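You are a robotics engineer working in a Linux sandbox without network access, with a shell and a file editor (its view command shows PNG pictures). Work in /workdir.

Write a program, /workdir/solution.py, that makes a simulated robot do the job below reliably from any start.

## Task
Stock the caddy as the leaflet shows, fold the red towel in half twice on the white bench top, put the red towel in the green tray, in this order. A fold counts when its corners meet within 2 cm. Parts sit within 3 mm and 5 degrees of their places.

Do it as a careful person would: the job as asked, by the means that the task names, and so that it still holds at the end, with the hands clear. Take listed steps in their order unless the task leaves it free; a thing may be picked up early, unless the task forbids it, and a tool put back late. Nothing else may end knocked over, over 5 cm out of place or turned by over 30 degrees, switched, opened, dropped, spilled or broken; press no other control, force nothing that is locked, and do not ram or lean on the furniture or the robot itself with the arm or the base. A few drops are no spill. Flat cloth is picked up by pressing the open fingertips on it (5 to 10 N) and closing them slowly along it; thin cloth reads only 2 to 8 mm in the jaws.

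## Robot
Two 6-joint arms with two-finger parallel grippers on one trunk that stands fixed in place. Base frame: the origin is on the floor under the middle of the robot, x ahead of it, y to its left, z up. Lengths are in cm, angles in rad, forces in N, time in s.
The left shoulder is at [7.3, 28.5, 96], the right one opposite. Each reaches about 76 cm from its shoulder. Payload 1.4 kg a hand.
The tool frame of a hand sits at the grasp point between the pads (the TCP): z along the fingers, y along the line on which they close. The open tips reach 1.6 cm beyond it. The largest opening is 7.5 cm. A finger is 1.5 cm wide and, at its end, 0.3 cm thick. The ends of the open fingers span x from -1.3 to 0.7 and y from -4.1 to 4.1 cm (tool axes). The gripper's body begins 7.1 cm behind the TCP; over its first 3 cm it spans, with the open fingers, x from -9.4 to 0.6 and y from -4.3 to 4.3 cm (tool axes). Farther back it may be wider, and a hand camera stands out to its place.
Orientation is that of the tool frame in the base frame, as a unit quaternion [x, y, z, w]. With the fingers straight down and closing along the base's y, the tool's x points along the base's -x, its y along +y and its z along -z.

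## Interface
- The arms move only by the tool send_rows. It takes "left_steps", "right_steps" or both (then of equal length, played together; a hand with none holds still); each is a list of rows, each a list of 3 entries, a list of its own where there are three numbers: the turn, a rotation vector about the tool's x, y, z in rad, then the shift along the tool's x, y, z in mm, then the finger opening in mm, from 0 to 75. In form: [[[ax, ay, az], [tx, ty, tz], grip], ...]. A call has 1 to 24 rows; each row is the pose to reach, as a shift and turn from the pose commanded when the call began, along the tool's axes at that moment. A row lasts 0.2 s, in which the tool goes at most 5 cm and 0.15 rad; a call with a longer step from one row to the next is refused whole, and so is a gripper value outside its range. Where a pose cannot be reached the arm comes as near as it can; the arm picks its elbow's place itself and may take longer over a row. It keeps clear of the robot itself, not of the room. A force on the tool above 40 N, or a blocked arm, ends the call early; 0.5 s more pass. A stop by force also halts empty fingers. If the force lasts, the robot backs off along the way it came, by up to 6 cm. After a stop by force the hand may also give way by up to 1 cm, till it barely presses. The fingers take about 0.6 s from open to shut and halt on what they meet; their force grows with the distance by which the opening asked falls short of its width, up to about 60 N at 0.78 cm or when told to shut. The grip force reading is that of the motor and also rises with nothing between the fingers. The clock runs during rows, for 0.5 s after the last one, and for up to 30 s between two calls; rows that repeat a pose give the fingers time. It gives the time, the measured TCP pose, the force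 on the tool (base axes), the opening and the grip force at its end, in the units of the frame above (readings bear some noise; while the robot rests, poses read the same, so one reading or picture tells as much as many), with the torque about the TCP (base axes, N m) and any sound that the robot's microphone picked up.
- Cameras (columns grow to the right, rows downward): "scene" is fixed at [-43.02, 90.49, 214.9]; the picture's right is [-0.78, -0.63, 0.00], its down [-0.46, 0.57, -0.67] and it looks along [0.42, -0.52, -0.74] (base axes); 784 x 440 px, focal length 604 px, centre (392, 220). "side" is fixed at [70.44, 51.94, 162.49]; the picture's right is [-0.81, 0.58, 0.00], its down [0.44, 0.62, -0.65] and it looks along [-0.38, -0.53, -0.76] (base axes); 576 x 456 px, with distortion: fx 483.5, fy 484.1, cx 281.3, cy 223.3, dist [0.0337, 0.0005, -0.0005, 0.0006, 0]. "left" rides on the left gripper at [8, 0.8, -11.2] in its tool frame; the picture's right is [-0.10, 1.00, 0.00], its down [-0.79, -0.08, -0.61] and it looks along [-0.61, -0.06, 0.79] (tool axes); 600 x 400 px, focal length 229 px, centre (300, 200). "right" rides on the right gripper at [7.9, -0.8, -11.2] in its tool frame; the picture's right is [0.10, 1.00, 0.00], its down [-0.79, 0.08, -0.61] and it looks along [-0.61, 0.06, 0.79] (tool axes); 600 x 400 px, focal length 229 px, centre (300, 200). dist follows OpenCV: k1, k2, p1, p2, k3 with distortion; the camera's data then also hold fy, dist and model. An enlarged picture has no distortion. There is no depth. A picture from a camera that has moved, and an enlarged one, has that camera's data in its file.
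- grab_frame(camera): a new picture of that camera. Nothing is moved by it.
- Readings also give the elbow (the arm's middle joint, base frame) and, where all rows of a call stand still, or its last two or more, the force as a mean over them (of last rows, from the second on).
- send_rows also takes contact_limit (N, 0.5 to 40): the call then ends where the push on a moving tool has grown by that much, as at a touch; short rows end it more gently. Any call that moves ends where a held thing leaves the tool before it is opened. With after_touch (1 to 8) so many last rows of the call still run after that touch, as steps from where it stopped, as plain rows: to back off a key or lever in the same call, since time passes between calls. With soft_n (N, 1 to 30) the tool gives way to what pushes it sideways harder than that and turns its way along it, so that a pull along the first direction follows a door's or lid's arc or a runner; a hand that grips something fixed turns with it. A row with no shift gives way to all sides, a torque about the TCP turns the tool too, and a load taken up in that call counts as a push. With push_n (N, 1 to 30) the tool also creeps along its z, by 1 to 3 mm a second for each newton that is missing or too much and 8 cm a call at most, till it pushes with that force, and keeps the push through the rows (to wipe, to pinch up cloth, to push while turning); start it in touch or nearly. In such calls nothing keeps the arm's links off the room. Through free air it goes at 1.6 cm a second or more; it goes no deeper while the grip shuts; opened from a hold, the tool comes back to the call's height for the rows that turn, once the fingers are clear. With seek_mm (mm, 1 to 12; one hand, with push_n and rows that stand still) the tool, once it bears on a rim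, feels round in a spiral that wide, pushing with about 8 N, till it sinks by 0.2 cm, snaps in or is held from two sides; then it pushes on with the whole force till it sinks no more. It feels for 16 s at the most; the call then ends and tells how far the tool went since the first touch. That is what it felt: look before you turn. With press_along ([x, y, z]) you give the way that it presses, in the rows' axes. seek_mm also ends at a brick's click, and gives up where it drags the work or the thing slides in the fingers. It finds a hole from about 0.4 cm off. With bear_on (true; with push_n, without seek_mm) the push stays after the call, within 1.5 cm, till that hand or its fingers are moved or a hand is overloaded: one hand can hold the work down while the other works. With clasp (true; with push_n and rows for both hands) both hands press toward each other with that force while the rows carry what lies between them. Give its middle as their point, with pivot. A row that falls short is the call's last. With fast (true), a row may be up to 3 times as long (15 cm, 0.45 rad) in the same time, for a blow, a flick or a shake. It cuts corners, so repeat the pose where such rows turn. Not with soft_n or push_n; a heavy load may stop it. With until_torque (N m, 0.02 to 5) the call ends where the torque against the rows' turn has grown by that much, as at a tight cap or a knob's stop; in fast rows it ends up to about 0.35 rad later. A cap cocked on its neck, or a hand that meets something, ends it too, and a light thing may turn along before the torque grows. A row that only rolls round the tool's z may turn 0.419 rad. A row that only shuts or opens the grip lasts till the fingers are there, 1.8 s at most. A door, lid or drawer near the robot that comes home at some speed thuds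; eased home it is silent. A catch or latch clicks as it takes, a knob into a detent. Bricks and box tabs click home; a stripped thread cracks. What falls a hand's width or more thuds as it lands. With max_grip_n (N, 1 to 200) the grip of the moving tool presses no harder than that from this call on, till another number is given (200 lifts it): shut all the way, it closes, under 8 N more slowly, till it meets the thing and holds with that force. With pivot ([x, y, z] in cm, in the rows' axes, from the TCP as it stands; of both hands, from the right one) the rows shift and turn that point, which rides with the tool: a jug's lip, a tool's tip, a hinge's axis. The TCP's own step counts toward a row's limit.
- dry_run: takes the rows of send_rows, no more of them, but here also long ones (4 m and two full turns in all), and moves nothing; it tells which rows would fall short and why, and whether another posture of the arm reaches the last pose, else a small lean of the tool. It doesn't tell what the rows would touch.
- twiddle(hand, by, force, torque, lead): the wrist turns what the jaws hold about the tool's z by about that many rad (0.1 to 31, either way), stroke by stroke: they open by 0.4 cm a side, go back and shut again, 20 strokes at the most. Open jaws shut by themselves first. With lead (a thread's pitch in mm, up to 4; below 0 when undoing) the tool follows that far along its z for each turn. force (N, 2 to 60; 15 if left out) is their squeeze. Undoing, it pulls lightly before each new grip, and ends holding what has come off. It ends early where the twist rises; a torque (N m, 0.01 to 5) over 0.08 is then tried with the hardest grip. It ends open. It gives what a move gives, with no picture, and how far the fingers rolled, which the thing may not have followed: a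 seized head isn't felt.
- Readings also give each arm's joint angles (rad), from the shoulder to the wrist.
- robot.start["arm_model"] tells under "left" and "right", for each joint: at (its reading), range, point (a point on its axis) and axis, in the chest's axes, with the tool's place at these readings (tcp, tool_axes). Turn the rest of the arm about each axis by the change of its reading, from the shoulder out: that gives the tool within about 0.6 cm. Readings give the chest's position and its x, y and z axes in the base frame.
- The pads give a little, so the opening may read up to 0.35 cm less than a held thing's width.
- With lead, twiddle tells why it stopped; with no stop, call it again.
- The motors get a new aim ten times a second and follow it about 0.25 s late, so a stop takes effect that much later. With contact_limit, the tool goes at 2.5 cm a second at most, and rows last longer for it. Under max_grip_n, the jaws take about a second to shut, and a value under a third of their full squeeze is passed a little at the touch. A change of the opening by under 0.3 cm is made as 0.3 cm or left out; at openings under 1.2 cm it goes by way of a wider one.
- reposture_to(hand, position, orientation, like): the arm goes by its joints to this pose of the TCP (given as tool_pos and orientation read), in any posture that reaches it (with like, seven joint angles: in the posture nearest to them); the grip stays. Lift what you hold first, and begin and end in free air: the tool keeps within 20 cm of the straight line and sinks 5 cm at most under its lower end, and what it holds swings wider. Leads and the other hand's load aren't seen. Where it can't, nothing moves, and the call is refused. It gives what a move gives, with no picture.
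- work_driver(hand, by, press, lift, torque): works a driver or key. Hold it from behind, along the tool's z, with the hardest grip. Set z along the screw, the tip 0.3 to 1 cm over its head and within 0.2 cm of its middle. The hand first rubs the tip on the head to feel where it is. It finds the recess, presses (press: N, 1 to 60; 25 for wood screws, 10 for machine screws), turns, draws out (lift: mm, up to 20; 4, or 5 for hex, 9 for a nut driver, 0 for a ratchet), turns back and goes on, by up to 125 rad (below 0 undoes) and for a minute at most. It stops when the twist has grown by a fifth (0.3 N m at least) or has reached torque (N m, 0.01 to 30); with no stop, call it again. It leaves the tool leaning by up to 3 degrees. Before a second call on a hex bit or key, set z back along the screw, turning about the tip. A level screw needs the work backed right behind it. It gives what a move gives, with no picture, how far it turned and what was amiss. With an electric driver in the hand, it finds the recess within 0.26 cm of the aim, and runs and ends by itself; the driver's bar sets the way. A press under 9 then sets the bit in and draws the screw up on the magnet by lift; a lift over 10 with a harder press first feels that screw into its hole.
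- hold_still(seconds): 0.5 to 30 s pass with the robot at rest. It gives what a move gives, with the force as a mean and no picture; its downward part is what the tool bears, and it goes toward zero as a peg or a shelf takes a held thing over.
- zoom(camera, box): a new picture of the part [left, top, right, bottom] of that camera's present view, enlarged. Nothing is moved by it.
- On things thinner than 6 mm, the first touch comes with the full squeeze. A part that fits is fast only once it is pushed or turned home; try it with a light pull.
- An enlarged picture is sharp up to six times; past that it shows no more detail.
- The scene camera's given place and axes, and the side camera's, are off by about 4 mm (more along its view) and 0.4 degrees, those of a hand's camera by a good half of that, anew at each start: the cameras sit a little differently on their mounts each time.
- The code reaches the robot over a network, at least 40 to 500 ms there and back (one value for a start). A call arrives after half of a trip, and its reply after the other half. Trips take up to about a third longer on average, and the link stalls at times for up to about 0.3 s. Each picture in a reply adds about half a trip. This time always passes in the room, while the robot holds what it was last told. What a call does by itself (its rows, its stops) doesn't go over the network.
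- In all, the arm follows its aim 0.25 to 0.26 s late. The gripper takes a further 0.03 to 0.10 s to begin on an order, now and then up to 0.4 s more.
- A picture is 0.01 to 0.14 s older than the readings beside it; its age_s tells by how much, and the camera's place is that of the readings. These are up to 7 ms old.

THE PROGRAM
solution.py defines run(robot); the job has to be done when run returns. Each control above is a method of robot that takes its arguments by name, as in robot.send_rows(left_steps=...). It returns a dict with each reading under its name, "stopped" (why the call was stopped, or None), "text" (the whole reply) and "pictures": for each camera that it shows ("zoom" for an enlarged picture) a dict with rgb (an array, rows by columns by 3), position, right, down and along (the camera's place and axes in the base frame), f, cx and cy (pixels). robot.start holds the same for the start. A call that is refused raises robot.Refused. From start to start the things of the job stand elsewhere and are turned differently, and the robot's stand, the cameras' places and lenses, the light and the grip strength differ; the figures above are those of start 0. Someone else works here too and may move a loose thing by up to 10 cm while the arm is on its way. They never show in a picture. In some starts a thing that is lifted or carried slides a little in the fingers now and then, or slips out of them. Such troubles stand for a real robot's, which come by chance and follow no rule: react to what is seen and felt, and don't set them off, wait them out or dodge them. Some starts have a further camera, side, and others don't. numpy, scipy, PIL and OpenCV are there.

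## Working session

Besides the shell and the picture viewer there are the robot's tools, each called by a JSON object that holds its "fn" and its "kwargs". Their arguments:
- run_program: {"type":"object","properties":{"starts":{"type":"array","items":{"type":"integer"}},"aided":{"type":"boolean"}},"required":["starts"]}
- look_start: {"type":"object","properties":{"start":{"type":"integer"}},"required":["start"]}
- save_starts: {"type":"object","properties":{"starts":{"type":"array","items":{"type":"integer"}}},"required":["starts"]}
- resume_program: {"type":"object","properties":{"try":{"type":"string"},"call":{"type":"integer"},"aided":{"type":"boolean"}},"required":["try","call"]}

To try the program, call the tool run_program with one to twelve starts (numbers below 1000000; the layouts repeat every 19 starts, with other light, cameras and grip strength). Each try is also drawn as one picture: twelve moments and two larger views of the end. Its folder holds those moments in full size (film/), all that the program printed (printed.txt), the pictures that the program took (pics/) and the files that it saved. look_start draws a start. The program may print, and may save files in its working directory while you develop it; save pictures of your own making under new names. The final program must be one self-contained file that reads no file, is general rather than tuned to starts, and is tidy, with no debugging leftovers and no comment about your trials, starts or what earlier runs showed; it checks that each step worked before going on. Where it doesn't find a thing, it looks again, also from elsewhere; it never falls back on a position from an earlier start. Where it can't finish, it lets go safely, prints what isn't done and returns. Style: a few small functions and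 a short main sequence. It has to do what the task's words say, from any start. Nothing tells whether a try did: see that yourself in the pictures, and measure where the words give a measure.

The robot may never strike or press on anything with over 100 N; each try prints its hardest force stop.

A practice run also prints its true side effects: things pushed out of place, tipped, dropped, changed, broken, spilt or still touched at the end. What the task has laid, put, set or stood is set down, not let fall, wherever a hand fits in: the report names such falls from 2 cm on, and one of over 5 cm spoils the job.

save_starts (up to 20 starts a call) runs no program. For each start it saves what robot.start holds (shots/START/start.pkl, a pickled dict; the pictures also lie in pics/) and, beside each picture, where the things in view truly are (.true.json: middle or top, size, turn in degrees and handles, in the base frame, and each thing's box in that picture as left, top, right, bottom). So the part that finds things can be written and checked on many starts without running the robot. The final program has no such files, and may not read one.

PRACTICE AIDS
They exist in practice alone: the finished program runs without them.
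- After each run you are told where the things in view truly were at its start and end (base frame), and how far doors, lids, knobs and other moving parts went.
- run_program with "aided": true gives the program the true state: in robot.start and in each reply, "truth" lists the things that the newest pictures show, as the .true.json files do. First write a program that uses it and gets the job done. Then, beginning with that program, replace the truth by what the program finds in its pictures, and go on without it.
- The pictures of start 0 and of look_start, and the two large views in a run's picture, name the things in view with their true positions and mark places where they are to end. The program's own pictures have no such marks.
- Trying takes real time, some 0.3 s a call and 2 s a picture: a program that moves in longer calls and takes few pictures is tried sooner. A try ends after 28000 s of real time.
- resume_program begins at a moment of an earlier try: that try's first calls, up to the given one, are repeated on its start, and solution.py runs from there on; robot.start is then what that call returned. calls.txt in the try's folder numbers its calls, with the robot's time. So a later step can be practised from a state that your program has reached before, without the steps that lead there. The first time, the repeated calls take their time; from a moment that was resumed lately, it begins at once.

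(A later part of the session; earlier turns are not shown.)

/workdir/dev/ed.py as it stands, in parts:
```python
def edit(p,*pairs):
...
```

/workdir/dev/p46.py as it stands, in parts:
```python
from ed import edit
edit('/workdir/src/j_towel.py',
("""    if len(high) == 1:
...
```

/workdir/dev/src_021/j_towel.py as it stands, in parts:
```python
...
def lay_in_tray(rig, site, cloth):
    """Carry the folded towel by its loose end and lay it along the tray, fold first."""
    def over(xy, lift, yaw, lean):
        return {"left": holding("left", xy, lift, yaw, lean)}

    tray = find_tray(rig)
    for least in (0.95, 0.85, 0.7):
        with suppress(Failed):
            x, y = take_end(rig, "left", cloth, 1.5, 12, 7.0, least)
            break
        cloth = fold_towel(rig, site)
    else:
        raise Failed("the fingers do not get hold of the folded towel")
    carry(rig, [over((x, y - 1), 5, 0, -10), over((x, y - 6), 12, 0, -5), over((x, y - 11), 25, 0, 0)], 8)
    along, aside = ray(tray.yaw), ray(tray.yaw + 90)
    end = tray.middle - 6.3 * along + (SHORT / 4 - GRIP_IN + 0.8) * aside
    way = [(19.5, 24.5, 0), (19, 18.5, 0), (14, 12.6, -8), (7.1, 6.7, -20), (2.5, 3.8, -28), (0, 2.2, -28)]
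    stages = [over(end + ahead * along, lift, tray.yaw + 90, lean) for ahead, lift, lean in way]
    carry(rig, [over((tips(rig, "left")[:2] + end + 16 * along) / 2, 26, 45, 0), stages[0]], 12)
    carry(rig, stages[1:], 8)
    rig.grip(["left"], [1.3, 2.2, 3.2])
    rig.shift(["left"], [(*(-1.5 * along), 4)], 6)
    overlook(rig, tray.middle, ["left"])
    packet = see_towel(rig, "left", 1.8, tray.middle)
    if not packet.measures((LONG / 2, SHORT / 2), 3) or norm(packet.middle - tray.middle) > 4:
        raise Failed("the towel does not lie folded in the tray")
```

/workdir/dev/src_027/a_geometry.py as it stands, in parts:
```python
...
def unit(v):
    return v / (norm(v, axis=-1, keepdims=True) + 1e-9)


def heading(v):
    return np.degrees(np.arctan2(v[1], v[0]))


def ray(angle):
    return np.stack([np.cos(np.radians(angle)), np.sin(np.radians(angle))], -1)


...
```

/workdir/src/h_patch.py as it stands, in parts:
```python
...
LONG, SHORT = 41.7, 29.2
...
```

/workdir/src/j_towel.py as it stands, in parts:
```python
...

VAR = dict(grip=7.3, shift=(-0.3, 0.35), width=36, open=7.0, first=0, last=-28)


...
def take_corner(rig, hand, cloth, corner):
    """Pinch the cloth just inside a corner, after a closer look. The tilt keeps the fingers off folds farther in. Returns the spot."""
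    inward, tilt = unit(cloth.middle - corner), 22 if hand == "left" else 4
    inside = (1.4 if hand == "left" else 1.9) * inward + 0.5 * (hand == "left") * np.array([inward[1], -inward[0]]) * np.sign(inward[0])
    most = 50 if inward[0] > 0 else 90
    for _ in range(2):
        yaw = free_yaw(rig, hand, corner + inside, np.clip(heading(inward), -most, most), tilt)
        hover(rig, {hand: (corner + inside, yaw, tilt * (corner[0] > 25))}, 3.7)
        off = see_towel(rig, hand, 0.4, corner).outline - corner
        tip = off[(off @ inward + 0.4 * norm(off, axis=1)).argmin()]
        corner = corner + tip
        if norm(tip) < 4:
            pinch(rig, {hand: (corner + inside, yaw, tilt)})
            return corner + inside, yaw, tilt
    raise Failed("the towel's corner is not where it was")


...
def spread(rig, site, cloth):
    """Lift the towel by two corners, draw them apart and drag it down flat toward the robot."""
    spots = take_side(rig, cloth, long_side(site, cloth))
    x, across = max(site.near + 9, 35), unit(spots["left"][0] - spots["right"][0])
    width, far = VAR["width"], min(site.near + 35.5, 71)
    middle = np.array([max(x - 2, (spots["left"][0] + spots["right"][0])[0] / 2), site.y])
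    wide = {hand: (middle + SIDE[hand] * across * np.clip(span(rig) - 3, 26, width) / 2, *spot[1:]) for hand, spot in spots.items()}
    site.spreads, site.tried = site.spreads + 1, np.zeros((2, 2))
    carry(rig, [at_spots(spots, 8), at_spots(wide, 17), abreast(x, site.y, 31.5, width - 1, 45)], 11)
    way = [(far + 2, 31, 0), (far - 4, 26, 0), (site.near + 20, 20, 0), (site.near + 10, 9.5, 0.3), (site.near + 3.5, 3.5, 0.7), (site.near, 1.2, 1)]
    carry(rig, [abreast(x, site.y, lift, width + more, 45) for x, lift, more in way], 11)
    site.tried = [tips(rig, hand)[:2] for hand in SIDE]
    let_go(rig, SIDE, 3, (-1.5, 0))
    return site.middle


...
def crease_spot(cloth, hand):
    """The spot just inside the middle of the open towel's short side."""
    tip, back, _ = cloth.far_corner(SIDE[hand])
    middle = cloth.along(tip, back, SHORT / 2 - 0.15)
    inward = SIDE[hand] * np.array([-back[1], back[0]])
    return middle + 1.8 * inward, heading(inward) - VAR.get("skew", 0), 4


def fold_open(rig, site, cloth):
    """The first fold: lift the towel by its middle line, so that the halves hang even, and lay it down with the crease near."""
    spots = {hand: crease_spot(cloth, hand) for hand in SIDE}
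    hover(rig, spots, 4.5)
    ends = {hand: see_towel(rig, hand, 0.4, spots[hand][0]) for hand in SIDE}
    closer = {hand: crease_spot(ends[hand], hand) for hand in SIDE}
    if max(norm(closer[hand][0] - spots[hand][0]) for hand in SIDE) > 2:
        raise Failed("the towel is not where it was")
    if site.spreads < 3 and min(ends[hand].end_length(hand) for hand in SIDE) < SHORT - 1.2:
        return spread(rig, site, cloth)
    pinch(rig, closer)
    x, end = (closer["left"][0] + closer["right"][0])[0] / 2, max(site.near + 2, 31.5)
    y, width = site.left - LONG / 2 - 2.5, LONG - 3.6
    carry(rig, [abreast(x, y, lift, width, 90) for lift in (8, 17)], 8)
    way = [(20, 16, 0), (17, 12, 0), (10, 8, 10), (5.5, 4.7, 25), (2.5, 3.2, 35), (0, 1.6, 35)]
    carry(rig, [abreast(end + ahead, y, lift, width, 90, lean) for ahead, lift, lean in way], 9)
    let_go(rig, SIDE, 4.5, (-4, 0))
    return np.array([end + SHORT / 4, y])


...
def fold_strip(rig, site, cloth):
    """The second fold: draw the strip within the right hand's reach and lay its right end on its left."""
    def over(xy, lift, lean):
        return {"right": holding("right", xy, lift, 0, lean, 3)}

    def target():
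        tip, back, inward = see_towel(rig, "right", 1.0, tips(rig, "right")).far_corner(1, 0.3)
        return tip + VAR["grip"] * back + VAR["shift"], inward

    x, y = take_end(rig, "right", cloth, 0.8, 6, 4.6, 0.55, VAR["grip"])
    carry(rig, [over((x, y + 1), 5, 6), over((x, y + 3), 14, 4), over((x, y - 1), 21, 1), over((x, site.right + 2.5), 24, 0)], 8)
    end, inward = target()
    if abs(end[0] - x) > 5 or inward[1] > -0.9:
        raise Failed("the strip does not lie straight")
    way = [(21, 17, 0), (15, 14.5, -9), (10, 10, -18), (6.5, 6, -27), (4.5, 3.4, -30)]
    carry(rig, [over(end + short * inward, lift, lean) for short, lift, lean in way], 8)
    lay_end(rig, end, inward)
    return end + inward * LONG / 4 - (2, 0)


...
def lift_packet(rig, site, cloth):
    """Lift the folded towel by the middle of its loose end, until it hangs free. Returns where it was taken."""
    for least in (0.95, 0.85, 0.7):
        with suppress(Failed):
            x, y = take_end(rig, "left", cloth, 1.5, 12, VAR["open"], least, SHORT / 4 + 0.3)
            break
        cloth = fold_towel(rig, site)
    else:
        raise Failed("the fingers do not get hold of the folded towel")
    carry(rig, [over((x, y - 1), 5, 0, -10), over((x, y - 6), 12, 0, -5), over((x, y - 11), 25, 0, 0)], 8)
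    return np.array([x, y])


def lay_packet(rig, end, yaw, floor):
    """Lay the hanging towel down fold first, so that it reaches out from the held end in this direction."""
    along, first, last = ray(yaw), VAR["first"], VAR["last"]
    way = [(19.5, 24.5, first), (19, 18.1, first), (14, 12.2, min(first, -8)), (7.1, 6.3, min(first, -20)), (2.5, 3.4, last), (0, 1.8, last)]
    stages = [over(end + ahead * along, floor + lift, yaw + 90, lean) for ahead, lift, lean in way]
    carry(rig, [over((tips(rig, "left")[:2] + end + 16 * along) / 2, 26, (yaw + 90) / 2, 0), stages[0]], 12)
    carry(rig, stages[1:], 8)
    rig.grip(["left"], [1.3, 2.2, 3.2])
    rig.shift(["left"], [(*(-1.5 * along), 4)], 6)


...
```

```bash
cd /workdir; cat src/b_vision.py; cat dev/xlog.py
```

```text
# ---------------------------------------------------------------- pictures

# Colours as (red over green, blue over yellow), in logarithms against the bench top, with their spread.
COLOURS = {"horn": (1.05, -0.65, 0.2), "lotion": (0.62, -1.1, 0.16), "spray": (0.3, 0.55, 0.2),
           "teal": (-0.7, 0.45, 0.17), "grey": (-0.09, 0.2, 0.09), "pink": (0.48, 0.04, 0.12),
           "green": (-0.55, -0.08, 0.18), "blue": (-0.4, 0.7, 0.17), "yellow": (0.17, -1.15, 0.16),
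           "towel": (0.55, -0.25, 0.22), "tray": (-0.45, -0.08, 0.18)}


def camera_pose(picture):
    axes = np.stack([picture["right"], picture["down"], picture["along"]], 1)
    return pose(picture["position"], Rotation.from_matrix(axes).as_matrix())


class View:
    """A picture with its camera's pose."""

    def __init__(self, camera, picture, T, white):
        self.camera, self.rgb = camera, picture["rgb"].astype(np.float32)
        self.read, self.T, self.f = camera_pose(picture), T, picture["f"]
        self.centre = np.array([picture["cx"], picture["cy"]])
        self.size = np.array(self.rgb.shape[1::-1])
        self.white = self.bench_colour() if white is None else white
        r, g, b = np.log((cv2.GaussianBlur(self.rgb, (0, 0), 0.7) + 15) / (self.white + 15)).transpose(2, 0, 1).astype(np.float32)
        self.hue, self.light = np.dstack([r - g, b - (r + g) / 2]), (r + g + b) / 3
        self.tones = np.dstack([self.hue, self.light])
        self.maps, self.free = {}, np.ones(self.light.shape, np.uint8)

    def bench_colour(self):
        uv = self.project(grid(np.arange(36, 70), np.arange(-55, 56), [BENCH])[:, :, 0])
        seen = self.sample(self.rgb, uv).reshape(-1, 3)
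        pale = seen[(seen.min(1) > 0.6 * seen.max(1)) & (seen.mean(1) > 70)]
        return np.median(pale if len(pale) > 20 else self.rgb.reshape(-1, 3), 0)

    def project(self, points):
        p = apply(inv(self.T), points)
        return self.centre + self.f * p[..., :2] / np.maximum(p[..., 2:], 0.5)

    def rays(self, uv):
        d = (np.asarray(uv) - self.centre) / self.f
        return np.concatenate([d, np.ones_like(d[..., :1])], -1) @ self.T[:3, :3].T

    def on_level(self, uv, z):
        d = self.rays(uv)
        return self.T[:3, 3] + d * (z - self.T[2, 3]) / np.minimum(d[..., 2:], -0.01)

    def inside(self, uv, margin=2):
        return ((uv > margin) & (uv < self.size - margin)).all(-1)

    def hide(self, points):
        """Mark the part of the picture that a convex thing covers."""
        cv2.fillConvexPoly(self.free, cv2.convexHull(np.clip(self.project(points), -2e4, 2e4).astype(np.int32)), 0)

    def hide_hand(self, from_camera, opening):
        palm = grid([-9.4, 1.2], [-4.6, 4.6], [-6.0, -13.0]).reshape(-1, 3)
        for part in (finger_points(opening, -1), finger_points(opening, 1), palm):
            self.hide(apply(self.T @ from_camera, part))

    def clear(self, uv):
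        u, v = np.moveaxis(np.clip(uv, 0, self.size - 1).astype(int), -1, 0)
        return self.inside(uv) & (self.free[v, u] > 0)

    @staticmethod
    def sample(image, uv):
        return cv2.remap(image, np.clip(uv - 0.5, -9e3, 9e3).astype(np.float32), None, cv2.INTER_LINEAR)

    def like(self, colour):
        """For each pixel, how much it looks like the colour, from 0 to 1."""
        if colour == "pale" and colour not in self.maps:
            self.maps[colour] = np.clip(2.2 - norm(self.hue, axis=2) / 0.2, 0, 1) * np.clip(self.light * 4 + 3, 0, 1)
        if colour not in self.maps:
            *hue, spread = COLOURS[colour]
            u = unit(np.array(hue))
            along, across = self.hue @ u / norm(hue), self.hue @ [-u[1], u[0]]
            alike = np.clip((along - 0.3) / 0.4, 0, 1) * np.exp(-0.5 * (across / spread) ** 2)
            if colour == "grey":
                alike *= np.clip(3.2 - along, 0, 1) * np.clip((self.light + 1.15) / 0.2, 0, 1)
            self.maps[colour] = alike.astype(np.float32)
        return self.maps[colour]


def find_edges(view, colour, uv, normal, reach):
    """Along each normal, the distance in pixels to where the colour ends, and how plain that edge is."""
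    steps = np.arange(-np.ceil(reach) - 4, np.ceil(reach) + 4.1, 0.5)
    line = uv[:, None] + normal[:, None] * steps[:, None]
    aside = normal[:, None, ::-1] * [1, -1]
    rgb = sum(view.sample(view.rgb, line + k * aside) for k in (-1, 0, 1)) / (3 * view.white.mean())
    sharp = norm(ndimage.gaussian_filter1d(rgb, 1.6, 1, order=1), axis=2)
    if colour:
        fall = -ndimage.gaussian_filter1d(view.sample(view.like(colour), line), 4, 1, order=1)
        score = np.clip(fall * 14, 0, 1) * sharp
    else:
        score = sharp
    k = (score * np.exp(-0.5 * (steps / reach) ** 2))[:, 8:-8].argmax(1) + 8
    rows = np.arange(len(uv))
    a, b, c = (sharp[rows, k + i] for i in (-1, 0, 1))
    fine = np.clip((a - c) / np.minimum(2 * (a - 2 * b + c), -1e-6), -1.5, 1.5)
    plain = np.clip(score[rows, k] / 0.012 - 0.3, 0, 1) * view.inside(line[:, 0]) * view.inside(line[:, -1])
    return steps[k] + fine / 2, plain


def fit_outline(view, outline, T0, prior, reach, guess=None):
    """Refine a thing's pose T0 from its edges, which lie within reach of where the guess puts them.

    outline(eye) gives (colour, points, outward normals) in the thing's frame; prior is the covariance
    of a twist in that frame. Returns the twist, its covariance and the share of the edges that fit.
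    """
    x = np.zeros(6) if guess is None else twist(inv(T0) @ guess)
    known = inv(prior + 1e-10 * np.eye(6))
    scale = view.f / norm(view.T[:3, 3] - T0[:3, 3])
    blur = max(0.6, view.f / 700)
    for width in np.geomspace(max(reach * scale, 3), 2.5 * blur, 6):
        T = nudged(T0, x)
        points, found, normals, weights = [], [], [], []
        for colour, P, N in outline(apply(inv(T), view.T[:3, 3])):
            uv = view.project(apply(T, P[:, 0]))
            if not view.inside(uv).any():
                continue
            normal = unit(view.project(apply(T, P[:, 1])) - uv)[:, ::-1] * [1, -1]
            normal *= np.sign(((view.project(apply(T, P[:, 0] + 0.02 * N)) - uv) * normal).sum(1, keepdims=True))
            off, plain = find_edges(view, colour, uv, normal, width)
            keep = view.inside(uv, 6) & view.clear(uv + 3 * normal) & view.clear(uv - 3 * normal)
            points.append(P[keep, 0])
            found.append((uv + normal * off[:, None])[keep])
            normals.append(normal[keep])
            weights.append(plain[keep])
        if sum(map(len, points)) < 10:
            return x * 0, prior, 0.0
        points, found, normals, weights = map(np.concatenate, (points, found, normals, weights))

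        def miss(x):
            return ((view.project(apply(nudged(T0, x), points)) - found) * normals).sum(1)

        J = np.stack([(miss(x + d) - miss(x)) / 1e-4 for d in 1e-4 * np.eye(6)], 1)
        noise = max(blur, width / 3) ** 2 * max(1, len(points) / 40)
        for _ in range(5):
            r = miss(x)
            w = weights / (1 + (r / (0.35 * width)) ** 2) ** 2 / noise
            information = J.T @ (J * w[:, None]) + known
            x = x - np.linalg.solve(information, J.T @ (w * r) + known @ x)
    return x, inv(information), float(np.mean(weights * (abs(miss(x)) < 2 * blur)))


# ---------------------------------------------------------------- the caddy

# Pockets in the leaflet's order: place in the caddy's frame (on its top, x toward the back row) and radius.
POCKETS = {"spray": (6.2, -7.0, 1.85), "lotion": (6.2, 0.0, 2.35), "horn": (6.2, 7.0, 2.1),
           "grey": (0.0, -5.0, None), "teal": (0.0, 5.0, None),
           "yellow": (-5.8, -8.1, 1.4), "blue": (-5.8, -2.7, 1.4), "green": (-5.8, 2.7, 1.4), "pink": (-5.8, 8.1, 1.4)}
CADDY, SLOT, RIM, POCKET_DEPTH, WOOD = (9.5, 11.0, 3.0), (1.2, 4.2), 0.4, 2.2, (0.17, -0.35)


def rim(name, out):
    """Points round a pocket, that far out from its edge, and their outward normals."""
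    x, y, radius = POCKETS[name]
    if radius:
        N = np.c_[ray(np.arange(0, 360, 12)), np.zeros(30)]
        return [x, y, 0] + N * (radius + out), N
    long = [(s * (SLOT[0] + out), t, 0, s, 0, 0) for s in (-1, 1) for t in np.linspace(-3.9, 3.9, 12)]
    short = [(t, s * (SLOT[1] + out), 0, 0, s, 0) for s in (-1, 1) for t in np.linspace(-0.9, 0.9, 5)]
    both = np.array(long + short)
    return [x, y, 0] + both[:, :3], both[:, 3:]


def segments(points, along):
    """Short pieces of an edge: each point with a second one a little farther along the edge."""
    return np.stack([points, points + 0.02 * np.asarray(along)], 1)


def rims_outline(names):
    parts = []
    for name in names:
        (inner, N), (outer, _) = rim(name, 0), rim(name, RIM)
        along = np.cross(np.r_[N, N], UP)
        parts.append((name, segments(np.r_[inner, outer], along), np.r_[-N, N]))
    return lambda eye: parts


def caddy_template(filled, yaw, cell):
    """The caddy from above, in hue and lightness, with a strip of bench round it."""
    axis = np.arange(-12.5, 12.51, cell)
    p = grid(axis, axis) @ standing((0, 0), yaw)[:2, :2]
    image = np.zeros((len(axis), len(axis), 3), np.float32)
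    image[(abs(p) < CADDY[:2]).all(-1)] = (*WOOD, -0.2)
    for name, (x, y, radius) in POCKETS.items():
        out = norm(p - (x, y), axis=-1) - radius if radius else (abs(p - (x, y)) - SLOT).max(-1)
        image[out < RIM] = (*COLOURS[name][:2], -0.5)
        if name not in filled:
            image[out < 0] = (*WOOD, -0.8)
    return image


def search_caddy(view, filled, near, span, yaws):
    """The caddy's pose where it fits the picture best, and how well it does."""
    cell = 0.25

    def detail(image):
        return cv2.GaussianBlur(image, (0, 0), 0.3 / cell) - 0.8 * cv2.GaussianBlur(image, (0, 0), 1.5 / cell)

    axis = np.arange(-span - 12.5, span + 12.51, cell)
    plane = grid(near[0] + axis, near[1] + axis, [BENCH + CADDY[2]])[:, :, 0]
    uv = view.project(plane)
    seen = detail(view.sample(view.tones, uv)) * view.clear(uv)[..., None]
    seen = (np.tanh(seen * 3) + 0.01 * np.sin(plane * 9)).astype(np.float32)
    best = -1.0, None
    for yaw in yaws:
        template = np.tanh(detail(caddy_template(filled, yaw, cell)) * 3)
        score = cv2.matchTemplate(seen, template, cv2.TM_CCOEFF_NORMED)
        i, j = np.add(np.unravel_index(score.argmax(), score.shape), len(template) // 2)
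        if score.max() > best[0]:
            best = float(score.max()), standing(plane[i, j], yaw, BENCH + CADDY[2])
    return best[::-1]


# ---- development only
import pickle, time, os, traceback
np.set_printoptions(precision=2, suppress=True, linewidth=200)
_Rig = Rig
class Rig(_Rig):
    def __init__(s, robot):
        _Rig.__init__(s, robot); s.n = 0; s.tag = ''; s.t0 = time.time(); s.truth = robot.start.get('truth', []); s.extra = {}
    def view(s, camera, picture):
        v = _Rig.view(s, camera, picture)
        p = dict(picture); p['rgb'] = None
        with open('views.pkl', 'ab') as f:
            pickle.dump(dict(n=s.n, tag=s.tag, cam=camera, pic=p, png=cv2.imencode('.png', picture['rgb'])[1], T=v.T, white=v.white, errors=s.errors.copy(), doubt=s.doubt.copy(), mounts=s.mounts,
                             now={k: x for k, x in s.now.items() if k not in ('pictures', 'arm_model')}, truth=s.now.get('truth'), extra=dict(s.extra), at={h: s.at(h) for h in SIDE}), f)
        s.n += 1
        return v
    def send(s, paths, openings=None, **o):
        r = _Rig.send(s, paths, openings, **o)
        if r: s.say('STOP', r[:110])
        for l in s.now['text'].split('\n'):
            if 'out of reach' in l or 'sound' in l or 'heard' in l: s.say('NOTE', l[:5], l[-110:], s.tag)
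        if getattr(s,'trace',None): s.traced.append(s.trace())
        return r
    def say(s, *a):
        with open('log.txt','a') as f: print(f"[{s.now['t']:.0f} {time.time()-s.t0:.0f} p{s.n}]", *a, file=f)
```

```bash
cd /workdir; for r in 014_start59 016_start108 015_start70 012_start34 024_start154 028_start171 028_start184; do echo == $r; grep -B3 -A3 -m1 "left the tool" runs/$r/log.txt | cut -c1-170; tail -1 runs/$r/printed.txt | cut -c1-150; done; ls runs | grep -E "^01[4-8]" | wc -l
```

```text
== 014_start59
[574 918 p126] > fold_open
[579 926 p128]   prepinch w 4.5 4.46 31.5 32.2 71.9 | 59.6 33.9 74.7 | 59.6 -7.8 74.3 | 32.4 -7.6 72.0 0.93 75.0 tips [44.6 31.8 80.2] [43.9 -4.8 80. ]
[579 926 p128]   aim -14.57 -14.48
[586 939 p128] STOP stopped in row 7 (left hand): the held thing left the tool; the commanded pose is now the measured one
[591 954 p128]   pinched w 0.38 0.38 32.5 33.5 74.1 | 58.7 34.0 74.7 | 58.5 -7.7 74.3 | 32.8 -8.0 73.3 0.91 77.4 tips [45.2 32.1 76. ] [45.5 -4.8 75.6]
[594 963 p128]   carried w 0.38 0.38 44.3 34.6 77.5 | 45.5 34.8 77.8 | 45.9 -6.0 78.1 | 43.6 -6.4 78.4 0.1 92.7 tips [45.2 34.  90.8] [45.3 -3.8 91.5]
[602 995 p130]   carried w 0.38 0.36 50.7 35.1 74.3 | 51.4 35.1 75.2 | 51.3 -6.3 74.7 | 50.1 -6.5 74.6 0.51 77.2 tips [37.7 34.  75.9] [37.8 -3.7 75.5]
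== 016_start108
[63 98 p18]   lower True spray low None [-0.02  0.08 -0.28] [-0.1  -0.01 -0.52] [-0.11 -0.   -2.41] true (array([-0.1 ,  0.1 , -2.25]), 0)
[66 102 p19]   seated True (array([-0.1 ,  0.1 , -2.25]), 0)
[75 114 p21] take lotion True 4.43 37.1 moved [ 0.05 -0.2 ] tilt 21
[78 117 p21] STOP stopped in row 6 (right hand): the held thing left the tool; the commanded pose is now the measured one
[86 131 p24] survey {'lotion': [39.3, -49.9], 'horn': [27.5, -21.9], 'teal': [31.3, -54.4], 'yellow': [32.1, -13.2], 'blue': [48.9, -11.1], 'green': [33.4, -44.0], 'pink'
[98 146 p26] take lotion True 4.42 33.8 moved [ 0.18 -0.11] tilt 21
[102 154 p27]   SLID lotion [ 0.   -0.01  0.    0.15 -0.02  0.29]
== 015_start70
[78 118 p18]   lower True spray inj 0.00 -0.25 None [ 0.45 -0.06  1.14] [-0.13  0.14 -1.01] [-0.12  0.07 -2.12] true (array([-0.3 ,  0.1 , -2.15]), 0)
[81 123 p19]   seated True (array([-0.3 ,  0.1 , -2.25]), 0)
[91 136 p21] take lotion True 4.42 36.6 moved [ 0.22 -0.17] tilt 21
[94 139 p21] STOP stopped in row 5 (right hand): the held thing left the tool; the commanded pose is now the measured one
[104 156 p24] survey {'lotion': [39.3, -49.2], 'horn': [27.7, -21.8], 'teal': [31.5, -54.2], 'yellow': [32.2, -13.3], 'blue': [48.7, -11.6], 'green': [33.5, -44.1], 'pink
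[116 173 p26] take lotion True 4.4 33.3 moved [ 0.08 -0.26] tilt 21
[119 175 p26] STOP stopped in row 5 (right hand): the held thing left the tool; the commanded pose is now the measured one
== 012_start34
[352 451 p50]   sight yellow foot [-0.11  0.13  1.8 ] dheld [ 0.03  0.22 -0.05] 0.2 err [-0.09  0.13  0.05] tilt 0.2 1
[359 462 p50]   lower True yellow 6 [0.1  0.08 0.83] [-0.01  0.28  0.43] [-0.07 -0.13 -0.18] [-0.1   0.04 -0.82] [-0.13  0.02 -2.19] true (array([-0.1 , -0.1 , -2.15]), 0
[365 472 p51]   seated True (array([-0.1 , -0.1 , -2.25]), 0)
[376 490 p52] STOP stopped in row 1 (right hand): the held thing left the tool; the commanded pose is now the measured one
[377 492 p52] take blue False 4.36 0.0 moved [1.32 0.34] tilt 21
[405 533 p61] survey {'blue': [47.7, -22.1], 'green': [47.6, -47.2], 'pink': [40.3, -26.4]}
[413 543 p63] LOOKAGAIN blue [0.36 0.01]
== 024_start154
[406 790 p46] PUTBACK teal
[430 828 p49] survey {'teal': [39.4, -48.3], 'yellow': [49.0, -22.7], 'blue': [45.7, -4.7], 'green': [55.3, -39.6], 'pink': [61.7, -48.6]}
[449 855 p50] take teal True 2.15 40.3 moved [-0.06 -0.12] tilt 28
[452 860 p50] STOP stopped in row 6 (right hand): the held thing left the tool; the commanded pose is now the measured one
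[462 877 p53] survey {'teal': [39.4, -48.5], 'yellow': [49.0, -22.7], 'blue': [45.7, -4.7], 'green': [55.3, -39.5], 'pink': [61.7, -48.7]}
[474 892 p54] take teal True 2.15 40.4 moved [-0.1  -0.17] tilt 28
[483 911 p55]   sight teal foot [-10.11  -7.49  18.77] dheld [ 0.   -0.06  0.02] 0.6 err [-9.83  2.65 21.01] tilt 6.1 0
Not done: folding the towel, putting the towel in the tray; the towel is not folded.
== 028_start171
[67 132 p18]   lower True spray low None [-0.24 -0.12 -0.4 ] [ 0.06 -0.09 -0.57] [-0.01 -0.04 -2.18] true (array([-0.  , -0.1 , -2.15]), 1)
[72 140 p19]   seated True (array([-0.1 , -0.1 , -2.25]), 0)
[82 154 p21] take lotion True 4.41 36.3 moved [ 0.16 -0.25] tilt 21
[85 159 p21] STOP stopped in row 4 (right hand): the held thing left the tool; the commanded pose is now the measured one
[92 173 p24] survey {'lotion': [26.0, -49.5], 'horn': [31.2, -33.0], 'teal': [28.9, -61.7], 'yellow': [29.1, -12.0], 'blue': [33.8, -23.1], 'green': [43.3, -55.8], 'pink'
[103 190 p26] take lotion True 4.4 35.3 moved [ 0.09 -0.16] tilt 21
[107 199 p27]   sight lotion foot [-10.5    1.26  15.3 ] dheld [-0.05 -0.11  0.08] 0.8 err [ 0.07  0.06 -0.01] tilt 1.7 3
Done: the caddy is stocked and the towel lies folded in the tray.
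== 028_start184
[103 206 p23]   lower True lotion low None [ 0.03 -0.03 -0.4 ] [ 0.04 -0.09 -0.67] [ 0.04  0.03 -2.17] true (array([-0. ,  0. , -2.2]), 1)
[106 212 p24]   seated True (array([-0.1,  0. , -2.2]), 0)
[116 229 p26] take horn True 3.94 33.4 moved [-0.03  0.04] tilt 21
[118 233 p26] STOP stopped in row 4 (right hand): the held thing left the tool; the commanded pose is now the measured one
[121 242 p27]   sight horn foot [-8.58 -5.34 10.93] dheld [ 2.21 -0.02  5.56] 2.1 err [ 0.08 -0.13 -0.02] tilt 0.6 0
[126 251 p28]   sight horn foot [-0.61  0.03  1.69] dheld [2.28 0.4  5.55] 2.5 err [ 0.19 -0.1  -0.06] tilt 1.8 3
[130 260 p28]   lower False horn low None [ 0.24 -0.02  0.68] [-0.09 -0.14 -0.4 ] [ 0.09  0.01 -0.45] true (array([-0.1 ,  0.  , -0.35]), 1)
Done: the caddy is stocked and the towel lies folded in the tray.
60
```

```bash
cd /workdir/dev; cat > p47.py <<'EOF'
from ed import edit
edit('/workdir/src/j_towel.py',
('VAR = dict(grip=7.3, shift=(-0.3, 0.35), width=36, open=7.0, first=0, last=-28)\n','VAR = dict(tilt=4)\n'),
('''    inward, tilt = unit(cloth.middle - corner), 22 if hand == "left" else 4
    inside = (1.4 if hand == "left" else 1.9) * inward''','''    inward, tilt = unit(cloth.middle - corner), 22 if hand == "left" else VAR["tilt"]
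    inside = 1.45 * inward'''),
('width, far = VAR["width"], min','width, far = 36, min'),
('SHORT / 2 - 0.15)','SHORT / 2 + 0.2)'),
('return middle + 1.8 * inward, heading(inward) - VAR.get("skew", 0), 4','return middle + (2.2 if hand == "left" else 1.7) * inward, heading(inward) - 12, 4'),
('LONG - 3.6','LONG - 3.9'),
('tip + VAR["grip"] * back + VAR["shift"]','tip + SHORT / 4 * back + (-0.2, 0.45)'),
('0.55, VAR["grip"])','0.55, SHORT / 4)'),
('12, VAR["open"], least','12, 7.0, least'),
('''    along, first, last = ray(yaw), VAR["first"], VAR["last"]
    way = [(19.5, 24.5, first), (19, 18.1, first), (14, 12.2, min(first, -8)), (7.1, 6.3, min(first, -20)), (2.5, 3.4, last), (0, 1.8, last)]
''','''    along = ray(yaw)
    way = [(19.5, 24.5, 0), (19, 18.1, 0), (14, 12.2, -8), (7.1, 6.3, -20), (2.5, 3.4, -28), (0, 1.8, -28)]
'''),
)
EOF
PYTHONPATH=. python3 p47.py; cat > x5.py <<'EOF'
def variant(i): return dict(tilt=[4,22,22][i%3], steps_most=9)
EOF
cd /workdir; dev/build.sh dev/xlog.py dev/tab.py dev/wr.py dev/e12.py dev/x5.py; cd dev;  timeout 500 python3 mock.py "[18]" 2>&1 | tail -3 | cut -c1-200; python3 -c "print([190+s for s in [18,2,1,5,10,9,13,16,17,7,0,15]])"
```

```text
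1883 solution.py
[255 1 p0] DONE
===== 18
Not done: putting the folded towel in the tray; the towel does not lie folded in the tray.
[208, 192, 191, 195, 200, 199, 203, 206, 207, 197, 190, 205]
```

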